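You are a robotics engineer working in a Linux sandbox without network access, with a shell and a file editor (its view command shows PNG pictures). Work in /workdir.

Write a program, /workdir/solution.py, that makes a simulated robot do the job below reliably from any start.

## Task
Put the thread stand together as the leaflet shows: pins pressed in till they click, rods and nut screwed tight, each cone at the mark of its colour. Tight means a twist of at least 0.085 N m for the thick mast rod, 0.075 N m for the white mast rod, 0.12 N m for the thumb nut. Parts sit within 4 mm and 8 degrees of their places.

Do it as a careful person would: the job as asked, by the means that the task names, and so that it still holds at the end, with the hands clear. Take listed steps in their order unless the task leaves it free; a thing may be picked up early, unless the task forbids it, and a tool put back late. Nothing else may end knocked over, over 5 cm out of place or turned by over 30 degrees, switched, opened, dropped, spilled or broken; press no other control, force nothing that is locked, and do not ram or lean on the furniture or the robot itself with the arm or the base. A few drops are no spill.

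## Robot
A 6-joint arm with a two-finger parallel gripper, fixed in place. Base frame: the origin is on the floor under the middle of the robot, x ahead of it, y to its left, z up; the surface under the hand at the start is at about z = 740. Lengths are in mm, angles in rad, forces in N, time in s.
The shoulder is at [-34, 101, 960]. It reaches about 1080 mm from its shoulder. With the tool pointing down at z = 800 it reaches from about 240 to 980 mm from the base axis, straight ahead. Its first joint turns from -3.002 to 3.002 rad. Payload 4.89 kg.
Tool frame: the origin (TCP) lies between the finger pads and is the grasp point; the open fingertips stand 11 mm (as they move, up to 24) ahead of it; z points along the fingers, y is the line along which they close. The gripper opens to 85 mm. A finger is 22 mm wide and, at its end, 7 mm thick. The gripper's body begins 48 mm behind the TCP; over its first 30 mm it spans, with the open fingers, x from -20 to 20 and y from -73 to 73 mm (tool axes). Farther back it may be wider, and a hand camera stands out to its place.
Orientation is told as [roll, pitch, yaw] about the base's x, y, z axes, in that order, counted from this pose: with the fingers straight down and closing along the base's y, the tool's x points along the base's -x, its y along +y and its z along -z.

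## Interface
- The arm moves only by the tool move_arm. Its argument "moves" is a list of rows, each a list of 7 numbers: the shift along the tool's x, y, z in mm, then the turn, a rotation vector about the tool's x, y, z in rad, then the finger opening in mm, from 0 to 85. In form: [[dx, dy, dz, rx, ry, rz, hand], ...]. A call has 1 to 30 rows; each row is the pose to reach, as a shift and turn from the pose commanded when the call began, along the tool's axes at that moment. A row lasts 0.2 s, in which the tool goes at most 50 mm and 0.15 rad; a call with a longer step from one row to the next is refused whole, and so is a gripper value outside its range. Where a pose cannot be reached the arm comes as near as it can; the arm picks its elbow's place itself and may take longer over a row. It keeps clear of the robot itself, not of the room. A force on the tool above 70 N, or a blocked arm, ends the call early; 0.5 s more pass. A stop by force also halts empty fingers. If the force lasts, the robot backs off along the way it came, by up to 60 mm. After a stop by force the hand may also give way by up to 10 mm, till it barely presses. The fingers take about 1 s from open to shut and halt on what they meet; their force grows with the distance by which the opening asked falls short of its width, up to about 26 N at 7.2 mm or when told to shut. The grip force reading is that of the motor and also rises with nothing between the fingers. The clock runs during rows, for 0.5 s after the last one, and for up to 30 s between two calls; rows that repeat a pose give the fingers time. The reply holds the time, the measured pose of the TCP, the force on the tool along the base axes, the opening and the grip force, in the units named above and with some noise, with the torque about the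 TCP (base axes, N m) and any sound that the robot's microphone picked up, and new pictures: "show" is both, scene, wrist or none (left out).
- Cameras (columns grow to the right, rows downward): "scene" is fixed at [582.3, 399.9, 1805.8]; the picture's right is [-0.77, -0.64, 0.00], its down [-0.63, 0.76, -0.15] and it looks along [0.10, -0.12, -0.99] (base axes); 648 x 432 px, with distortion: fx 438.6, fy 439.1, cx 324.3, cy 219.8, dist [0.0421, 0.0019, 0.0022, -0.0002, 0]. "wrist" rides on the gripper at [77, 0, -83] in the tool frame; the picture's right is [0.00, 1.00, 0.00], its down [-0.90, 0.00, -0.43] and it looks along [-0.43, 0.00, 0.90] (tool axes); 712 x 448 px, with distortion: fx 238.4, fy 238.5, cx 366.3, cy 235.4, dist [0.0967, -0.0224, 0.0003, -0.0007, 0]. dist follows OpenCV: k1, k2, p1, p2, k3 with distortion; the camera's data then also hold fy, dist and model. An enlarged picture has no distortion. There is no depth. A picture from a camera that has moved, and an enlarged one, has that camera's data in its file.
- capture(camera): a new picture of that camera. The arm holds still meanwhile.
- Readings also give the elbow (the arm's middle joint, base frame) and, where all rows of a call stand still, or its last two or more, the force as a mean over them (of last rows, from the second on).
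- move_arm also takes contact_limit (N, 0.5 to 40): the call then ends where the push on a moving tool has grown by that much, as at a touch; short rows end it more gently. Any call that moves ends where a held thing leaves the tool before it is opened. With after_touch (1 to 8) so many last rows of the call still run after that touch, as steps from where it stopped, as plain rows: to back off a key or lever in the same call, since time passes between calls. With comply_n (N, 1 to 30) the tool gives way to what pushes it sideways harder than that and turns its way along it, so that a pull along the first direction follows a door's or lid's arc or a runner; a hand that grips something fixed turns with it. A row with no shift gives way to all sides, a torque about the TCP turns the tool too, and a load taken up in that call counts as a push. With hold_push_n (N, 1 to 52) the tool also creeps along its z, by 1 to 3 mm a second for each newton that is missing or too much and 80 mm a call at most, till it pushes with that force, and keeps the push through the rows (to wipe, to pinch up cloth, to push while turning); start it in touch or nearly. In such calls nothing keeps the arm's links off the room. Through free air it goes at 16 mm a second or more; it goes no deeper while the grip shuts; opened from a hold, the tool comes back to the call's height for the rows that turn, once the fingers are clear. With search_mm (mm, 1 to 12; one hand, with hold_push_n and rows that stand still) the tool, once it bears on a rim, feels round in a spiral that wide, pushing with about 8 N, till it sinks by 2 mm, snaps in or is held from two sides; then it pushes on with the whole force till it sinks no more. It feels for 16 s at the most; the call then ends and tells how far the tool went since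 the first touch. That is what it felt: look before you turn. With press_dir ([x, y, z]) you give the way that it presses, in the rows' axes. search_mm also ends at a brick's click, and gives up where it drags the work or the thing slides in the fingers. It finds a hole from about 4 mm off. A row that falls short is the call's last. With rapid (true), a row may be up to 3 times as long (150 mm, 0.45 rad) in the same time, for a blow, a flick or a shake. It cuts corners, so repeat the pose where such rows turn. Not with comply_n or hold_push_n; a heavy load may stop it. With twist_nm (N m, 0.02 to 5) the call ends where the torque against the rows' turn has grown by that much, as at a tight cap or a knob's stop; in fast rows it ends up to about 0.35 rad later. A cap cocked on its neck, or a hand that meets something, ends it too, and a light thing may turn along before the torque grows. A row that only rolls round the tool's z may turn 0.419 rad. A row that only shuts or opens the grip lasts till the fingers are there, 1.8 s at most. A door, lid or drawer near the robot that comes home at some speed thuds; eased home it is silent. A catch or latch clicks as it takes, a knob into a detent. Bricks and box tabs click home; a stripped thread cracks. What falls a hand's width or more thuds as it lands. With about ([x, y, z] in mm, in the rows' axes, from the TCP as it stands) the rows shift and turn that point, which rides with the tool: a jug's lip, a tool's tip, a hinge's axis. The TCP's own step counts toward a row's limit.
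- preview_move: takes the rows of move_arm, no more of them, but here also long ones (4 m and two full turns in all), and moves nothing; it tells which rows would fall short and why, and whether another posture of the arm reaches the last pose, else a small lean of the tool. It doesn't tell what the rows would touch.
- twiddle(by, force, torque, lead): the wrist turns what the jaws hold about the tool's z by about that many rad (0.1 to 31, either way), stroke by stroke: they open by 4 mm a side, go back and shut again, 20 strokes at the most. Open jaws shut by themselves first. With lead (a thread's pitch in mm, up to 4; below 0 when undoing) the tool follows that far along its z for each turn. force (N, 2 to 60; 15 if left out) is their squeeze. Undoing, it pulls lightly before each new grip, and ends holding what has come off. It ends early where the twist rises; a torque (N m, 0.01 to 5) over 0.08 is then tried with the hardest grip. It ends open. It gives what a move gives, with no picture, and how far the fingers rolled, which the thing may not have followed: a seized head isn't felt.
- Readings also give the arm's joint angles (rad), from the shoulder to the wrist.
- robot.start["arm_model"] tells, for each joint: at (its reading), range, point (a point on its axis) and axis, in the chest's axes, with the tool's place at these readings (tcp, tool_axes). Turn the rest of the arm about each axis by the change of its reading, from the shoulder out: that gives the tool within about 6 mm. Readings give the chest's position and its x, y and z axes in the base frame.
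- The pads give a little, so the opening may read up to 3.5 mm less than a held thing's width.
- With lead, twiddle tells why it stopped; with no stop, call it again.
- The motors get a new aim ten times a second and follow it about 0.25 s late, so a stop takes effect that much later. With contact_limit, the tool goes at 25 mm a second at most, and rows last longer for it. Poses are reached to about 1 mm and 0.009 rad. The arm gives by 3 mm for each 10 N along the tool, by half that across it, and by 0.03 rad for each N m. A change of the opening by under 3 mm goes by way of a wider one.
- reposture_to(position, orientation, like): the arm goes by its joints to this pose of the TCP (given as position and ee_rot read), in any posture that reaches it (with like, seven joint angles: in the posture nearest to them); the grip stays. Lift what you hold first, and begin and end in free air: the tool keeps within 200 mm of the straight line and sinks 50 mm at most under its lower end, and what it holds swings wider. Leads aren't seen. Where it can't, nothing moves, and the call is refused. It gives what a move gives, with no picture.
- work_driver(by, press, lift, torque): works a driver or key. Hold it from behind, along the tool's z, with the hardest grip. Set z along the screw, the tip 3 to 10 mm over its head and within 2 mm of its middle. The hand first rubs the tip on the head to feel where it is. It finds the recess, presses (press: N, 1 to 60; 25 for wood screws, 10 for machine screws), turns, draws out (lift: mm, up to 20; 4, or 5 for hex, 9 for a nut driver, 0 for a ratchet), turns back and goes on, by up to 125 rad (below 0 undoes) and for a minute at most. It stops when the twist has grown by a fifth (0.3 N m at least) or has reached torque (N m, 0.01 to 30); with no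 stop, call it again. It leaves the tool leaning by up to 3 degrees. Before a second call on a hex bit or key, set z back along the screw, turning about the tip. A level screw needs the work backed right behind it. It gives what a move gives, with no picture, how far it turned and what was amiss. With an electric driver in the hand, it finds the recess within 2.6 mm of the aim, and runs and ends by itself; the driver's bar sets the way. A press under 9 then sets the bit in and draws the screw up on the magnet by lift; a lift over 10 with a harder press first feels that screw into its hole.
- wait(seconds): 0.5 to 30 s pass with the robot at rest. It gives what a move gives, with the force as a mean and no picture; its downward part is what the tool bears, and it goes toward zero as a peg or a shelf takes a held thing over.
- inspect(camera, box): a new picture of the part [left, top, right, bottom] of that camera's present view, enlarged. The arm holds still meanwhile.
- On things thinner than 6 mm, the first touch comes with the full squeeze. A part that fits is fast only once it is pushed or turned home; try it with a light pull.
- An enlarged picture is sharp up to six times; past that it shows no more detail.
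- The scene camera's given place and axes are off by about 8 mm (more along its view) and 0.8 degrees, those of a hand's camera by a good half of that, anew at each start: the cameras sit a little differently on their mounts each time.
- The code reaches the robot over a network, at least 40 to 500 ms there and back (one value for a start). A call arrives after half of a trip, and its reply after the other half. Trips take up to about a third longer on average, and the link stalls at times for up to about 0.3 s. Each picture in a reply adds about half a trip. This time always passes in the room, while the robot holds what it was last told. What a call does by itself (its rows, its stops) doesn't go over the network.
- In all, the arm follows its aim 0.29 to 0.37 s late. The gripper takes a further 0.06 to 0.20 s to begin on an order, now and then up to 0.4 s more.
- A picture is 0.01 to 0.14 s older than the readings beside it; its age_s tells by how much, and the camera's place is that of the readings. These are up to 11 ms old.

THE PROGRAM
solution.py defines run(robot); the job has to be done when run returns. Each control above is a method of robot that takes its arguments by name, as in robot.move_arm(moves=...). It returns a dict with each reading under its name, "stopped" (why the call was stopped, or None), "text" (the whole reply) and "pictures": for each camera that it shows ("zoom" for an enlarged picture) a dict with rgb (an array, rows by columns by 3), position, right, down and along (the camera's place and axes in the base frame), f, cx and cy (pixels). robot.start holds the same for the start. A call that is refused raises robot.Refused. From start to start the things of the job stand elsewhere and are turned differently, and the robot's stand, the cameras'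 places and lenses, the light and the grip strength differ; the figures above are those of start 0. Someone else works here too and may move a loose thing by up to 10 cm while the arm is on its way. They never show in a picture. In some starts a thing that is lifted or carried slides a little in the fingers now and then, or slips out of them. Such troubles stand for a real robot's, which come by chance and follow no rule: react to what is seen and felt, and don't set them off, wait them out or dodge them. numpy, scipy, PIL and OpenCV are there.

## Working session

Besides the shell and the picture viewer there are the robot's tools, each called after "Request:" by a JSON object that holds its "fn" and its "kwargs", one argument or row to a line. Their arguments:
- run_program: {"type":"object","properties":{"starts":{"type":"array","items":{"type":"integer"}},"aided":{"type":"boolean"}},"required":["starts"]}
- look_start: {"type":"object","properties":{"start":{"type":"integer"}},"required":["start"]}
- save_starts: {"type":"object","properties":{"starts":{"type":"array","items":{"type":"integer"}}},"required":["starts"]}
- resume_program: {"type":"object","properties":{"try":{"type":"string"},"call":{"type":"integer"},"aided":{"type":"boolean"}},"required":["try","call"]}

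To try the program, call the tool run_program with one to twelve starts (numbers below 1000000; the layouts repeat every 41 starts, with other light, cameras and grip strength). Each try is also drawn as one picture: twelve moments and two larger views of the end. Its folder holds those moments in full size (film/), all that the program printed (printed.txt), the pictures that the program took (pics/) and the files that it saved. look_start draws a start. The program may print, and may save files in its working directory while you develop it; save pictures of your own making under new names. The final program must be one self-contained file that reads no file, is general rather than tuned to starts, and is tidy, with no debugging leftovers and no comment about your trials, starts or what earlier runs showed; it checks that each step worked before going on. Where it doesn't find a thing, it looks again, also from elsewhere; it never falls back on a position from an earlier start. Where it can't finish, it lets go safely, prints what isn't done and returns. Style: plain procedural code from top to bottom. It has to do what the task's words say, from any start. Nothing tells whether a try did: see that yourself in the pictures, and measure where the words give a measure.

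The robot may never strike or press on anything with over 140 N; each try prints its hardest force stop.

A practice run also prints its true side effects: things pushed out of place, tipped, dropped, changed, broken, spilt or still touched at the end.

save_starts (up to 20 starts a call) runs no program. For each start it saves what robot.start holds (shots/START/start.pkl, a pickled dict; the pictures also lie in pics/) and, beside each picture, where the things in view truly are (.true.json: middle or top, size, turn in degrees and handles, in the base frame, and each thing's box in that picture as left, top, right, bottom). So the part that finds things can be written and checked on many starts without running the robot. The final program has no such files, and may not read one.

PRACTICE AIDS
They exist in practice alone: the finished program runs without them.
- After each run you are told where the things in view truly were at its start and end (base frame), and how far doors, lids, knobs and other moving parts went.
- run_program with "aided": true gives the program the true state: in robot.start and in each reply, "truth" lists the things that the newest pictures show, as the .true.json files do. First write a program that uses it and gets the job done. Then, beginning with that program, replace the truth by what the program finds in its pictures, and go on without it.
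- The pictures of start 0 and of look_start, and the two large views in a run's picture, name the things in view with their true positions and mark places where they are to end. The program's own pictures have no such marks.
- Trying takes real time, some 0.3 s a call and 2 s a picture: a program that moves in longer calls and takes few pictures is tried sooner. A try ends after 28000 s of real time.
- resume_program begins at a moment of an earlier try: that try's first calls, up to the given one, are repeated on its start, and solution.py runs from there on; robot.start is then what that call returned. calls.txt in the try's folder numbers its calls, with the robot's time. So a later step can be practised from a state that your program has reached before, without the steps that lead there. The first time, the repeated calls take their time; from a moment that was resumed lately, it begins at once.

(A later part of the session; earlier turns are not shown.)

```bash
cd /workdir && ls -la . src dev tmp | head -120 && wc -l src/*.py && cat src/10_head.py src/20_arm.py src/25_shape.py
```

```text
.:
total 56
drwxr-xr-x  9 agent agent  4096 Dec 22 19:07 .
drwxr-xr-x 22 root  root   4096 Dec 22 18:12 ..
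drwxr-xr-x  2 agent agent  4096 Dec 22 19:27 dev
-rw-r--r--  1 agent agent   624 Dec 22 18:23 mont.py
drwxr-xr-x  2 agent agent  4096 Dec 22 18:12 pics
drwxr-xr-x 26 agent agent  4096 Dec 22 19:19 runs
drwxr-xr-x 22 agent agent  4096 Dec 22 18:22 shots
-rw-r--r--  1 agent agent 15253 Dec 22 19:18 solution.py
drwxr-xr-x  2 agent agent  4096 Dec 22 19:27 src
drwxr-xr-x  3 agent agent  4096 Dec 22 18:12 start0
drwxr-xr-x  2 agent agent  4096 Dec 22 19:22 tmp

dev:
total 104
drwxr-xr-x 2 agent agent 4096 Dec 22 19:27 .
drwxr-xr-x 9 agent agent 4096 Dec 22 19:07 ..
-rw-r--r-- 1 agent agent 2176 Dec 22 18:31 cal0.py
-rw-r--r-- 1 agent agent 1705 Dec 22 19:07 collect1.py
-rw-r--r-- 1 agent agent 3430 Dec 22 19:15 collect2.py
-rw-r--r-- 1 agent agent 1714 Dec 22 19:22 dv.py
-rw-r--r-- 1 agent agent 1211 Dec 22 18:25 e1.py
-rw-r--r-- 1 agent agent 1366 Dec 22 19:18 e10.py
-rw-r--r-- 1 agent agent  975 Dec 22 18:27 e2.py
-rw-r--r-- 1 agent agent 2296 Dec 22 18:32 e3.py
-rw-r--r-- 1 agent agent 1349 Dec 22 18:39 e4.py
-rw-r--r-- 1 agent agent  996 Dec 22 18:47 e5.py
-rw-r--r-- 1 agent agent 2337 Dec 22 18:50 e6.py
-rw-r--r-- 1 agent agent  961 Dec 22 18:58 e7.py
-rw-r--r-- 1 agent agent  949 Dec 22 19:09 e8.py
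-rw-r--r-- 1 agent agent 1183 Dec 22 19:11 e9.py
-rw-r--r-- 1 agent agent 3791 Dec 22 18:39 lib0.py
-rw-r--r-- 1 agent agent 1515 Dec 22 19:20 mkdata.py
-rw-r--r-- 1 agent agent 1054 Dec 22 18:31 room.py
-rw-r--r-- 1 agent agent  726 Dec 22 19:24 t_cal.py
-rw-r--r-- 1 agent agent 1800 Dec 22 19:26 t_col.py
-rw-r--r-- 1 agent agent  334 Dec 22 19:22 t_ov.py
-rw-r--r-- 1 agent agent 2343 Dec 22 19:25 t_parts.py
-rw-r--r-- 1 agent agent 1412 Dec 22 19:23 t_prof.py
-rw-r--r-- 1 agent agent  179 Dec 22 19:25 t_ring.py
-rw-r--r-- 1 agent agent 1443 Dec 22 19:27 t_sur.py

src:
total 60
drwxr-xr-x 2 agent agent  4096 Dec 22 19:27 .
drwxr-xr-x 9 agent agent  4096 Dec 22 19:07 ..
-rw-r--r-- 1 agent agent   458 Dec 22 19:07 10_head.py
-rw-r--r-- 1 agent agent  6446 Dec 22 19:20 20_arm.py
-rw-r--r-- 1 agent agent  1738 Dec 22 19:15 25_shape.py
-rw-r--r-- 1 agent agent  7672 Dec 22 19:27 30_camera.py
-rw-r--r-- 1 agent agent 11801 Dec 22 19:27 35_things.py
-rw-r--r-- 1 agent agent  1857 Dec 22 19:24 40_calibrate.py
-rw-r--r-- 1 agent agent 10513 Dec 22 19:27 45_find.py

tmp:
total 343596
drwxr-xr-x 2 agent agent      4096 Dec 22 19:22 .
drwxr-xr-x 9 agent agent      4096 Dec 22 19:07 ..
-rw-r--r-- 1 agent agent   3235092 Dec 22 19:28 a.png
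-rw-r--r-- 1 agent agent   1981798 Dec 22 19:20 b.png
-rw-r--r-- 1 agent agent       216 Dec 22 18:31 cal0.npy
-rw-r--r-- 1 agent agent 343491690 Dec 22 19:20 ds.pkl
-rw-r--r-- 1 agent agent   1828152 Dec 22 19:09 mos0.png
-rw-r--r-- 1 agent agent   1275478 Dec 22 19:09 mos3.png
-rw-r--r-- 1 agent agent      1466 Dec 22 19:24 mounts.pkl
   13 src/10_head.py
  154 src/20_arm.py
   31 src/25_shape.py
  148 src/30_camera.py
  204 src/35_things.py
   33 src/40_calibrate.py
  187 src/45_find.py
  770 total
"""Assemble the thread stand: thick rod, pins, holders, cones, white rod, guide ring, thumb nut.

Lengths are in mm and angles in rad. A hand pose is [x, y, z, yaw, tilt]: the fingers always
close along a level line, and a positive tilt points them away from the hand camera.
"""
from types import SimpleNamespace

import cv2
import numpy as np
from scipy import ndimage
from scipy.optimize import least_squares
from scipy.spatial.transform import Rotation

# ---------------------------------------------------------------- arm

SHOULDER = np.array([60.0, 0.0, 960.0])
UPPER_ARM, FOREARM, WRIST_SIDE, WRIST_LINK, WRIST_TO_TCP = 425.0, 392.0, 134.0, 100.0, 242.0
ROBOT_POLE = np.array([-80.0, -167.0, 960.0])
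TOOL_DOWN = np.diag([-1.0, 1.0, -1.0])
UP = np.array([0.0, 0.0, 1.0])


class Trouble(Exception):
    """A step did not work out; the message says what was seen or felt."""


def wrap(angle, period=2 * np.pi):
    return (angle + period / 2) % period - period / 2


def heading(angle):
    return np.array([np.cos(angle), np.sin(angle), 0.0])


def bearing(vector):
    return np.arctan2(vector[1], vector[0])


def tool_axes(pose):
    c, s, ct, st = np.cos(pose[3]), np.sin(pose[3]), np.cos(pose[4]), np.sin(pose[4])
    return np.array([[-c * ct, -s, c * st], [-s * ct, c, s * st], [-st, 0.0, -ct]])


def arm_links(pose):
    """Elbow, wrist joints and last joint angle for a pose, or None if it is out of reach."""
    axes = tool_axes(pose)
    wrist = pose[:3] - WRIST_TO_TCP * axes[:, 2]
    radius = np.hypot(*(wrist - SHOULDER)[:2])
    if radius < WRIST_SIDE + 60:
        return None
    swing = bearing(wrist - SHOULDER) - np.arcsin(WRIST_SIDE / radius)
    ahead, side = heading(swing), heading(swing + np.pi / 2)
    link = np.cross(side, axes[:, 2])
    if np.linalg.norm(link) < 0.35:
        return None
    link /= np.linalg.norm(link)
    corner = wrist + WRIST_LINK * link
    out, rise = (corner - SHOULDER) @ ahead, corner[2] - SHOULDER[2]
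    span = np.hypot(out, rise)
    if not 150 < span < UPPER_ARM + FOREARM - 1.5:
        return None
    lift = np.arctan2(rise, out) + np.arccos(
        (span ** 2 + UPPER_ARM ** 2 - FOREARM ** 2) / (2 * span * UPPER_ARM))
    roll = np.arctan2(np.cross(link, axes[:, 0]) @ axes[:, 2], link @ axes[:, 0])
    roll = swing - pose[3] + wrap(roll - swing + pose[3])
    if abs(roll) > 2.98 or not -2.3 < swing < 2.0:
        return None
    elbow_out = UPPER_ARM * np.cos(lift)
    pole_out, pole_side = (ROBOT_POLE - SHOULDER) @ ahead, (ROBOT_POLE - SHOULDER) @ side
    if (np.hypot(max(elbow_out - pole_out, pole_out - out, 0), pole_side) < 88
            or np.hypot(elbow_out - pole_out, max(33 - pole_side, pole_side - WRIST_SIDE, 0)) < 120):
        return None
    elbow = SHOULDER + elbow_out * ahead + UPPER_ARM * np.sin(lift) * UP
    return SimpleNamespace(elbow=elbow, forearm_end=corner - WRIST_SIDE * side, corner=corner,
                           wrist=wrist, roll=roll, stretch=span)


def natural_yaw(point):
    """The yaw with the last joint in the middle of its range: the camera is on the robot's side."""
    offset = np.asarray(point)[:2] - SHOULDER[:2]
    return bearing(offset) - np.arcsin(min(1.0, WRIST_SIDE / np.hypot(*offset)))


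def hand_pose(point, yaw, tilt=0.0):
    middle = natural_yaw(point)
    return np.array([*point, middle + wrap(yaw - middle), tilt])


def note_reply(job, reply):
    job.reply = reply
    job.tcp = np.array(reply["position"], float)
    job.axes = Rotation.from_euler("xyz", reply["ee_rot"]).as_matrix() @ TOOL_DOWN
    job.width = reply["gripper_width"]
    job.sounds += " ".join(line for line in reply["text"].split("\n") if line.startswith("heard"))


def adopt_measured_pose(job):
    """Take the measured pose as the commanded one, after a call that chose its own end."""
    job.aim, job.aim_axes, job.trust = job.tcp.copy(), job.axes.copy(), 1
    swing, roll = job.reply["joint angles"][0], job.reply["joint angles"][6]
    yaw = bearing(job.axes[:, 1]) - np.pi / 2
    tilt = np.arctan2(job.axes[:, 2] @ heading(yaw), -job.axes[2, 2])
    job.pose = np.array([*job.tcp, swing - roll + wrap(yaw - swing + roll), tilt])


def send_rows(job, poses, **options):
    """One call through these poses. Returns why it ended early, or None."""
    rows = [[*(job.aim_axes.T @ (pose[:3] - job.aim)),
             *Rotation.from_matrix(job.aim_axes.T @ tool_axes(pose)).as_rotvec(), job.opening]
            for pose in poses]
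    first = job.pose
    note_reply(job, job.robot.move_arm(moves=np.round(rows, 4).tolist(), **options))
    stop = job.reply["stopped"]
    if not stop and "out of reach" in job.reply["text"]:
        stop = "out of reach"
    if stop and "row's line" in stop and np.allclose(first[3:], poses[-1][3:], atol=0.02):
        way = poses[-1][:3] - first[:3]
        share = (job.tcp - first[:3]) @ way / max(way @ way, 1e-9)
        job.pose = np.array([*(first[:3] + share * way), *poses[-1][3:]])
    elif stop:
        adopt_measured_pose(job)
        return stop
    else:
        job.pose = np.array(poses[-1], float)
    job.aim, job.aim_axes = job.pose[:3].copy(), tool_axes(job.pose)
    if not options and np.linalg.norm(job.reply["wrist_force"]) < 2.5:
        job.trust = min(job.trust + 1, 12)
        slip = Rotation.from_matrix(job.axes @ job.aim_axes.T).as_rotvec()
        job.aim += (job.tcp - job.aim) / job.trust
        job.aim_axes = Rotation.from_rotvec(slip / job.trust).as_matrix() @ job.aim_axes
    return stop


def move(job, *waypoints, step=45.0, turn=0.13, settle=1, **options):
    """Go through the waypoints in straight lines, easing in and out of fast moves."""
    corners = np.array([job.pose, *waypoints], float)
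    legs = np.diff(corners, axis=0)
    rows = np.maximum(np.linalg.norm(legs[:, :3], axis=1) / step, np.linalg.norm(legs[:, 3:], axis=1) / turn)
    marks = np.concatenate([[0.0], np.cumsum(rows + 1e-6)])
    count = max(1, int(np.ceil(marks[-1] - 0.01)))
    poses = []
    for part in np.array_split(np.arange(count), -(-count // 24)):
        shares = np.ones(len(part))
        if step > 10 and len(part) > 1:
            shares = np.concatenate([[0.35, 0.65], shares[2:], [0.65, 0.35]])
        at = (part[0] + np.cumsum(shares)) * marks[-1] / count
        poses = list(np.stack([np.interp(at, marks, column) for column in corners.T], axis=1))
        stop = send_rows(job, poses + [poses[-1]] * settle, **options)
        if stop:
            return stop
    return None


def shifted(pose, shift):
    return pose + np.array([*shift, 0.0, 0.0])


def set_fingers(job, opening):
    job.opening = float(np.clip(opening, 0.0, 85.0))
    note_reply(job, job.robot.move_arm(moves=[[0, 0, 0, 0, 0, 0, job.opening]]))


def mean_force(job, seconds=0.6):
    note_reply(job, job.robot.wait(seconds=seconds))
    return np.array(job.reply.get("mean force", job.reply["wrist_force"]), float)


def fingertip_lead(opening):
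    """How far the fingertips stand ahead of the TCP."""
    return np.sqrt(57.5 ** 2 - (opening / 2 - 5.7) ** 2) - 33.2


def hand_balls(opening):
    """Rows of x, y, z and radius, in tool axes, that cover the fingers, the gripper and the camera."""
    half, tip = opening / 2, fingertip_lead(opening)
    finger = [[x, half + y, tip - z, 0] for x in (-11, -4, 4, 11) for y in (0, 7.5) for z in (0, 9, 18, 27)]
    finger += [[x, half + y, tip - z, 7] for x in (-7, 7) for y, z in ((8, 37), (16, 45), (25, 51))]
    finger += [[x, y, z, 8] for x in (-12, 12) for y, z in ((half + 8, tip - 45), (half / 2 + 10, tip / 2 - 61))]
    finger += [[x, y, z, 8] for x in (-6, 6) for y, z in ((half / 2 + 43, tip - 68), (58, tip - 88))]
    middle = [[0, 0, -76, 22], [0, 0, -105, 39], [0, 0, -140, 41], [0, 0, -180, 43], [0, 0, -215, 46],
              [50, 0, -112, 22], [82, 0, -98, 26]]
    return np.array(finger + [[x, -y, z, r] for x, y, z, r in finger] + middle, float)


def arm_balls(pose, balls):
    """The hand's balls and those of the arm's links in the base frame, or None if out of reach."""
    links = arm_links(pose)
    if links is None:
        return None
    side = links.corner - links.forearm_end
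    chain = [(links.wrist, links.corner, 58, 3), (links.corner, links.forearm_end, 58, 3),
             (links.forearm_end, links.elbow, 52, 8), (links.elbow + side, SHOULDER + side, 66, 7),
             (links.elbow, links.elbow + side, 68, 2)]
    rows = [np.column_stack([np.linspace(start, end, count), np.full(count, radius)])
            for start, end, radius, count in chain]
    return np.vstack([np.column_stack([pose[:3] + balls[:, :3] @ tool_axes(pose).T, balls[:, 3]]), *rows])
```

```bash
cd /workdir && cat src/30_camera.py src/35_things.py
```

```text
# ---------------------------------------------------------------- cameras

WOOD_CHROMA = np.array([0.28, -0.37])


def make_view(picture, mount=np.zeros(6), whole=None, hand=None):
    """A picture with its camera's pose, corrected by a shift and a turn in the camera's own axes.
    An enlarged picture is told its whole picture, and one from the hand where the fingers are."""
    axes = np.stack([picture["right"], picture["down"], picture["along"]], axis=1)
    return SimpleNamespace(
        rgb=picture["rgb"], given=picture, centre=picture["position"] + axes @ mount[:3],
        axes=axes @ Rotation.from_rotvec(mount[3:]).as_matrix(),
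        focal=np.array([picture["f"], picture.get("fy", picture["f"])]),
        middle=np.array([picture["cx"], picture["cy"]]) - 0.5, dist=picture.get("dist"),
        native_focal=(whole or picture)["f"], hand=hand, edges={}, tones=None, wood=None)


def project(view, points):
    """Pixel columns and rows of points; points behind or far beside the camera land far outside."""
    local = (np.asarray(points, float) - view.centre) @ view.axes
    depth = np.maximum(local[..., 2], 1e-3)
    x, y = local[..., 0] / depth, local[..., 1] / depth
    if view.dist is not None:
        k1, k2, p1, p2, k3 = view.dist
        r2 = np.minimum(x * x + y * y, 3.2)
        gain = 1 + r2 * (k1 + r2 * (k2 + r2 * k3))
        x, y = (x * gain + 2 * p1 * x * y + p2 * (r2 + 2 * x * x),
                y * gain + 2 * p2 * x * y + p1 * (r2 + 2 * y * y))
    return np.clip(np.stack([x, y], axis=-1) * view.focal + view.middle, -2e4, 2e4)


def unproject(view, pixels, height):
    """Where the rays through these pixels meet the level plane at this height."""
    flat = (np.asarray(pixels, float).reshape(-1, 2) - view.middle) / view.focal
    if view.dist is not None:
        flat = cv2.undistortPoints(flat[:, None], np.eye(3), np.asarray(view.dist, float))[:, 0]
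    rays = np.column_stack([flat, np.ones(len(flat))]) @ view.axes.T
    return view.centre + rays * ((height - view.centre[2]) / np.minimum(rays[:, 2], -1e-3))[:, None]


def sample(image, pixels):
    """Image values at pixel positions of any shape; zero outside the image."""
    flat = np.asarray(pixels, np.float32).reshape(-1, 2)
    padded = np.zeros((-(-len(flat) // 1024) * 1024, 2), np.float32)
    padded[:len(flat)] = flat
    values = cv2.remap(image, padded.reshape(-1, 1024, 2), None, cv2.INTER_LINEAR)
    return values.reshape(-1, *image.shape[2:])[:len(flat)].reshape(pixels.shape[:-1] + image.shape[2:])


def in_picture(view, pixels, border=2):
    rows, columns = view.rgb.shape[:2]
    return np.all((pixels >= border) & (pixels <= np.array([columns, rows]) - 1 - border), axis=-1)


def level_grid(centre, half, cell):
    """Points of a square level grid; rows run along y and columns along x."""
    ticks = np.arange(-round(half / cell), round(half / cell) + 1) * cell
    x, y = np.meshgrid(centre[0] + ticks, centre[1] + ticks)
    return np.stack([x, y, np.full_like(x, centre[2])], axis=-1)


def log_colours(rgb):
    """Per pixel: log of red over green, log of blue over green, log of brightness."""
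    linear = rgb.astype(np.float32) + 4.0
    logs = np.log(linear)
    return np.stack([logs[..., 0] - logs[..., 1], logs[..., 2] - logs[..., 1],
                     np.log(linear.mean(axis=-1))], axis=-1)


def wood_colour(rgb):
    """Log colour of the table top, as the most common colour near that of wood."""
    logs = log_colours(rgb[::3, ::3]).reshape(-1, 3)
    logs = logs[logs[:, 2] > np.percentile(logs[:, 2], 50)]
    chroma = WOOD_CHROMA
    for radius in (0.32, 0.22, 0.15, 0.1, 0.07, 0.07):
        near = np.linalg.norm(logs[:, :2] - chroma, axis=1) < radius
        if near.any():
            chroma = np.median(logs[near, :2], axis=0)
    return np.array([*chroma, np.median(logs[near if near.any() else slice(None), 2])], np.float32)


def box_around(view, points, margin):
    """The picture box, of the picture's own shape and at most six times enlarged, that holds the points."""
    size = np.array(view.rgb.shape[1::-1], float)
    pixels = project(view, points)
    low, high = pixels.min(axis=0) - margin, pixels.max(axis=0) + margin
    extent = size * np.clip(((high - low) / size).max(), 1 / 6, 1.0)
    corner = np.clip((low + high - extent) / 2, 0, size - extent)
    return [int(round(value)) for value in (*corner, *(corner + extent))]


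def hand_view(job, pose=None):
    """The hand camera's view, without a new picture, for the present or a planned pose."""
    tcp, axes = (job.tcp, job.axes) if pose is None else (pose[:3], tool_axes(pose))
    view = make_view(job.hand_picture, job.mount)
    turn = axes @ job.hand_picture_axes.T
    view.centre, view.axes = tcp + turn @ (view.centre - job.hand_picture_tcp), turn @ view.axes
    return view


def take_hand_picture(job, points=None, margin=12):
    """A picture from the hand camera, enlarged about the points if there are any."""
    if points is None:
        picture = job.robot.capture(camera="wrist")["pictures"]["wrist"]
    else:
        box = box_around(hand_view(job), points, margin)
        picture = job.robot.inspect(camera="wrist", box=box)["pictures"]["zoom"]
    return make_view(picture, job.mount, job.hand_picture, (job.tcp, job.axes, job.width))


def take_scene_picture(job, points=None, margin=4):
    if points is None:
        picture = job.robot.capture(camera="scene")["pictures"]["scene"]
    else:
        box = box_around(make_view(job.robot.start["pictures"]["scene"], job.scene_mount), points, margin)
        picture = job.robot.inspect(camera="scene", box=box)["pictures"]["zoom"]
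    return make_view(picture, job.scene_mount, job.robot.start["pictures"]["scene"])


def take_scene_mosaic(job, points, zoom=3):
    """One sharp picture of the scene round the points, joined from enlarged tiles."""
    whole = make_view(job.robot.start["pictures"]["scene"], job.scene_mount)
    size = np.array(whole.rgb.shape[1::-1])
    pixels = np.clip(project(whole, points), 0, size)
    low, high = np.floor(pixels.min(axis=0)).astype(int), np.ceil(pixels.max(axis=0)).astype(int)
    tile = size // zoom + 8
    counts = np.maximum(np.ceil((high - low - 8) / (tile - 8)), 1).astype(int)
    joined = dict(whole.given, f=whole.focal[0] * zoom, cx=(whole.given["cx"] - low[0]) * zoom,
                  cy=(whole.given["cy"] - low[1]) * zoom, dist=None)
    joined["fy"] = joined["f"]
    shape = tuple(int(n) for n in (high - low) * zoom)
    total, weight = np.zeros((shape[1], shape[0], 3), np.float32), np.zeros(shape[::-1], np.float32)
    for left in np.linspace(low[0], max(low[0], high[0] - tile[0]), counts[0]):
        for top in np.linspace(low[1], max(low[1], high[1] - tile[1]), counts[1]):
            corner = np.minimum([left, top], size - tile).astype(int)
            box = [*corner.tolist(), *(corner + tile).tolist()]
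            part = job.robot.inspect(camera="scene", box=box)["pictures"]["zoom"]
            scale = joined["f"] / part["f"]
            warp = np.array([[scale, 0, joined["cx"] - 0.5 - scale * (part["cx"] - 0.5)],
                             [0, scale, joined["cy"] - 0.5 - scale * (part["cy"] - 0.5)]])
            feather = np.minimum(ndimage.distance_transform_cdt(np.pad(np.ones(part["rgb"].shape[:2]), 1))[1:-1, 1:-1],
                                 20).astype(np.float32)
            total += cv2.warpAffine(part["rgb"] * feather[..., None], warp, shape)
            weight += cv2.warpAffine(feather, warp, shape)
    joined["rgb"] = np.round(total / np.maximum(weight, 1e-6)[..., None]).astype(np.uint8)
    return make_view(joined, job.scene_mount, whole.given)


# ---------------------------------------------------------------- things and their outlines

COLOURS = ("red", "green", "blue")
SOCKET_RADIUS, DOT_RADIUS, BASE_HEIGHT = 52.0, 84.0, 16.0
RACK_HOLES = [(-100.0, "pin"), (-55.0, "pin"), (-10.0, "pin"), (45.0, "thick rod"), (100.0, "white rod")]
RACK_FLOOR = 5.0
WALL_GAP, LEAFLET_HEIGHT = 22.0, 270.0
THIRDS = np.arange(3) * 2 * np.pi / 3


def make_shape(slices, rims, lines=(), bulk=(), stretch=0.0):
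    """A turned shape. Slices are [bottom, top, bottom radius, top radius]; rims are level circles
    [x, y, height, radius]; lines are straight edges; bulk is further room that the thing takes."""
    return SimpleNamespace(slices=np.array(slices, float), rims=rims, lines=lines, stretch=stretch,
                           bulk=np.array([*slices, *bulk], float), height=max(row[1] for row in slices))


BASE_MARKS = [(*(distance * heading(angle))[:2], BASE_HEIGHT, radius) for angle in THIRDS
              for distance, radius in ((SOCKET_RADIUS, 12.3), (DOT_RADIUS, 5.0))]
SHAPES = {
    "base": make_shape([[0, 14, 92, 92], [14, 16, 92, 90], [16, 28, 3, 3]], [(0, 0, 14, 92), *BASE_MARKS]),
    "rack": make_shape([[0, 20, 25, 25]], [], stretch=110.0, lines=[
        [(-125, side, 18), (125, side, 18)] for side in (-25, 25)] + [
        [(end, -25, 18), (end, 25, 18)] for end in (-125, 125)]),
    "pin": make_shape([[0, 68, 4, 4], [68, 70, 4, 2.5]], [(0, 0, 1.5, 4), (0, 0, 68, 4), (0, 0, 70, 2.5)]),
    "thick rod": make_shape([[0, 85, 9, 9], [85, 97, 3, 3]], [(0, 0, 0.5, 9), (0, 0, 84.5, 8.8), (0, 0, 97, 2)]),
    "white rod": make_shape([[0, 75, 8, 8], [75, 96, 3, 3]], [(0, 0, 0.5, 8), (0, 0, 74.5, 8), (0, 0, 96, 2)]),
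    "holder": make_shape([[0, 9, 15.8, 15.4], [9, 31, 15.4, 12.1], [31, 36, 12.1, 9.6]],
                         [(0, 0, 0.5, 15.8), (0, 0, 36, 9.6), (0, 0, 36, 6), (0, 0, 34.3, 4.4)]),
    "cone": make_shape([[0, 11, 26, 25.2], [11, 76, 25.2, 19.6], [76, 79, 19.6, 18], [79, 85, 12.2, 11.7]],
                       [(0, 0, 0.5, 26), (0, 0, 11.3, 25.2), (0, 0, 79, 18), (0, 0, 80, 12.2), (0, 0, 85, 11.6),
                        (0, 0, 85, 8.4)]),
    "ring": make_shape([[0, 12, 12.5, 12.5]], [(0, 0, 12, 12.4), (0, 0, 12, 3.5), (0, 0, 6, 44.6), (0, 0, 6, 47)],
                       lines=[[distance * heading(angle) + side * heading(angle + np.pi / 2) + 6 * UP
                               for distance in (15, 43)] for angle in THIRDS for side in (-1.1, 1.1)],
                       bulk=[[4, 8, 57, 57]]),
    "nut": make_shape([[0, 5, 10.5, 10.5], [5, 16, 13.3, 13.3]], [(0, 0, 5, 13.3), (0, 0, 15.5, 13), (0, 0, 16, 3.4)]),
}


def turned(yaw):
    return Rotation.from_rotvec(yaw * UP).as_matrix()


def make_thing(kind, foot, axes=np.eye(3), colour=None):
    """A thing stands on its foot and points along the last of its axes."""
    return SimpleNamespace(kind=kind, shape=SHAPES[kind], colour=colour, foot=np.array(foot, float),
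                           axes=np.array(axes), name=f"{colour} {kind}" if colour else kind, place="loose")


def point_on(thing, height):
    return thing.foot + height * thing.axes[:, 2]


def gaps_to(thing, points, slices):
    """Distances from the points to these slices of a thing; below zero inside."""
    local = (points - thing.foot) @ thing.axes
    spread = np.hypot(np.maximum(np.abs(local[..., 0]) - thing.shape.stretch, 0), local[..., 1])
    gaps = np.inf
    for bottom, top, bottom_radius, top_radius in slices:
        beside = spread - np.interp(local[..., 2], (bottom, top), (bottom_radius, top_radius))
        beyond = np.maximum(bottom - local[..., 2], local[..., 2] - top)
        gaps = np.minimum(gaps, np.hypot(np.maximum(beside, 0), np.maximum(beyond, 0))
                          + np.minimum(np.maximum(beside, beyond), 0))
    return gaps


def in_base_frame(thing, outline):
    return np.hstack([thing.foot + outline[:, :3] @ thing.axes.T, outline[:, 3:] @ thing.axes.T])


def circle_outline(rim, spacing):
    x, y, height, radius = rim
    angles = np.linspace(0, 2 * np.pi, int(np.clip(2 * np.pi * radius / spacing, 16, 72)), endpoint=False)
    c, s = np.cos(angles), np.sin(angles)
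    return np.column_stack([x + radius * c, y + radius * s, np.full_like(c, height), -s, c, 0 * c])


def outline_of(thing, view, spacing=2.0):
    """Rows of a point and a tangent, in the base frame, along the thing's edges as the camera sees them."""
    eye = (view.centre - thing.foot) @ thing.axes
    lines = list(thing.shape.lines)
    for bottom, top, bottom_radius, top_radius in thing.shape.slices:
        level = bottom_radius + (top_radius - bottom_radius) * (eye[2] - bottom) / (top - bottom)
        if not thing.shape.stretch and abs(level) < 0.95 * np.hypot(*eye[:2]):
            for side in (-1, 1):
                way = heading(bearing(eye) + side * np.arccos(level / np.hypot(*eye[:2])))
                lines.append([bottom_radius * way + bottom * UP, top_radius * way + top * UP])
    rows = [circle_outline(rim, spacing) for rim in thing.shape.rims]
    for start, end in np.array(lines, float).reshape(-1, 2, 3):
        seen = np.linalg.norm(np.cross(end - start, eye - start)) / np.linalg.norm(eye - start)
        count = int(np.clip(seen / spacing, 1, 40))
        points = start + np.outer((np.arange(count) + 0.5) / count, end - start)
        rows.append(np.hstack([points, np.tile((end - start) / np.linalg.norm(end - start), (count, 1))]))
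    return in_base_frame(thing, np.vstack(rows))


def visible_part(outline, view, things):
    """The outline's rows that are in the picture and hidden neither by the things nor by the fingers."""
    outline = outline[in_picture(view, project(view, outline[:, :3]), 4)]
    sight = view.centre - outline[:, :3]
    sight /= np.linalg.norm(sight, axis=1)[:, None]
    rays = outline[:, None, :3] + sight[:, None] * np.geomspace(1.5, 170, 50)[:, None]
    hidden = np.zeros(len(outline), bool)
    for thing in things:
        if len(outline) and np.linalg.norm(thing.foot - outline[0, :3]) < 350:
            hidden |= (gaps_to(thing, rays, thing.shape.slices) < -0.35).any(axis=1)
    if view.hand is not None:
        tcp, axes, opening = view.hand
        x, y, z = np.moveaxis((rays - tcp) @ axes, -1, 0)
        out, back = np.abs(y) - opening / 2, fingertip_lead(opening) - z
        hidden |= (((np.abs(x) < 12) & (out > -0.5) & (out < 9) & (back > -1))
                   | ((np.abs(x) < 20) & (out > -2) & (out < 34) & (back > 32) & (out < back - 18))
                   | ((np.abs(x) < 22) & (np.abs(y) < 70) & (z < -48))).any(axis=1)
    return outline[~hidden]


def edge_map(view, blur):
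    """Per pixel, the colour gradients' structure tensor, scaled so that a faint edge gives about one."""
    if blur not in view.edges:
        mix = np.float32([[1.3, -1.3, 0], [0, -1.3, 1.3], [1 / 3, 1 / 3, 1 / 3]])
        tones = cv2.GaussianBlur(view.rgb.astype(np.float32) @ mix.T, (0, 0), blur)
        faint = (cv2.GaussianBlur(tones[..., 2], (0, 0), 5 * blur)[..., None] + 12) * np.float32(0.014 / blur)
        across, down = (cv2.Sobel(tones, cv2.CV_32F, *order, scale=0.125) / faint for order in ((1, 0), (0, 1)))
        view.edges[blur] = np.stack([(a * b).sum(axis=-1) for a, b in
                                     ((across, across), (across, down), (down, down))], axis=-1)
    return view.edges[blur]


def edge_strength(edges, pixels, normals):
    """How much the colour changes along the normals at these pixels, less its change across them."""
    xx, xy, yy = np.moveaxis(sample(edges, pixels), -1, 0)
    nx, ny = normals[..., 0], normals[..., 1]
    along = xx * nx * nx + 2 * xy * nx * ny + yy * ny * ny
    return np.sqrt(np.maximum(along - 2 * (xx + yy - along), 0))


def displaced(outline, pivot, motion):
    turn = Rotation.from_rotvec(motion[3:]).as_matrix()
    return np.hstack([pivot + (outline[:, :3] - pivot) @ turn.T + motion[:3], outline[:, 3:] @ turn.T])


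def outline_in_picture(view, outline):
    pixels = project(view, outline[:, :3])
    tangents = project(view, outline[:, :3] + 0.2 * outline[:, 3:]) - pixels
    return pixels, tangents[:, ::-1] * [1, -1] / (np.linalg.norm(tangents, axis=1)[:, None] + 1e-9)


def fit_outline(view, outline, pivot, freedoms):
    """Move an outline onto the picture's edges. Each freedom is a shift and a turn about the pivot, as
    large as it may be. Returns the motion found and the share of the outline that lies on an edge."""
    if len(outline) < 10:
        return np.zeros(6), 0.0
    freedoms = np.array(freedoms, float)
    pixel = np.median(np.linalg.norm(outline[:, :3] - view.centre, axis=1)) / view.focal[0]
    grain = float(np.clip(np.round(view.focal[0] / view.native_focal * 0.3, 1), 0.8, 1.6))
    reach = np.linalg.norm(freedoms[:2, :3], axis=1)
    coarse = max(grain, 0.5 * np.round(max(0.5, reach.max() / 40) / pixel / 0.5))
    steps = [np.linspace(-1, 1, 2 * int(np.ceil(size / (coarse * pixel))) + 1) for size in reach]
    trials = np.stack(np.meshgrid(*steps), axis=-1).reshape(-1, 2)
    few = outline[::-(-len(outline) // 120)]
    pixels = project(view, few[:, :3] + (trials @ freedoms[:2, :3])[:, None])
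    strength = edge_strength(edge_map(view, coarse), pixels, outline_in_picture(view, few)[1])
    amounts = np.zeros(len(freedoms))
    amounts[:2] = trials[np.argmax((strength / (strength + 1.5)).mean(axis=1) - 0.02 * (trials ** 2).sum(axis=1))]
    tolerance = max(0.45 / pixel, grain)
    for span in (4.0, 2.5, 1.5, 1.5):
        pixels, normals = outline_in_picture(view, displaced(outline, pivot, amounts @ freedoms))
        offsets = np.linspace(-span, span, 25) * tolerance
        strength = edge_strength(edge_map(view, grain), pixels[:, None] + offsets[:, None] * normals[:, None],
                                 normals[:, None])
        left, middle, right = strength[:, :-2], strength[:, 1:-1], strength[:, 2:]
        merit = middle / (middle + 1.5) * ((middle > left) & (middle >= right))
        best = np.argmax(merit * np.exp(-(offsets[1:-1] / span / tolerance) ** 2), axis=1)
        left, middle, right, merit = (a[np.arange(len(best)), best] for a in (left, middle, right, merit))
        found = offsets[best + 1] + (offsets[1] - offsets[0]) * np.clip(
            (right - left) / (4 * middle - 2 * left - 2 * right + 1e-9), -0.5, 0.5)
        for _ in range(3):
            def misses(values):
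                moved = project(view, displaced(outline, pivot, values @ freedoms)[:, :3])
                return (np.sum((moved - pixels) * normals, axis=1) - found) / tolerance
            miss = misses(amounts)
            slopes = np.column_stack([(misses(amounts + 1e-3 * unit) - miss) / 1e-3 for unit in np.eye(len(amounts))])
            weights = merit / (1 + (1.2 * miss / span) ** 2)
            amounts -= np.linalg.solve(slopes.T @ (weights[:, None] * slopes) + 2 * np.eye(len(amounts)),
                                       slopes.T @ (weights * miss) + 2 * amounts)
    return amounts @ freedoms, float(np.mean((np.abs(misses(amounts)) < 1) * np.clip(merit / 0.5, 0, 1)))


def level_freedoms(reach, turn=0.0):
    return [[reach, 0, 0, 0, 0, 0], [0, reach, 0, 0, 0, 0], [0, 0, 0, 0, 0, turn]]


def fit_things(view, things, freedoms, others=(), pivot=None):
    """Move things as one body onto their edges in the picture. Returns the share of edges found."""
    pivot = things[0].foot.copy() if pivot is None else pivot
    outline = visible_part(np.vstack([outline_of(thing, view) for thing in things]), view, [*things, *others])
    motion, quality = fit_outline(view, outline, pivot, freedoms)
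    turn = Rotation.from_rotvec(motion[3:]).as_matrix()
    for thing in things:
        thing.foot, thing.axes = pivot + turn @ (thing.foot - pivot) + motion[:3], turn @ thing.axes
    return quality
```

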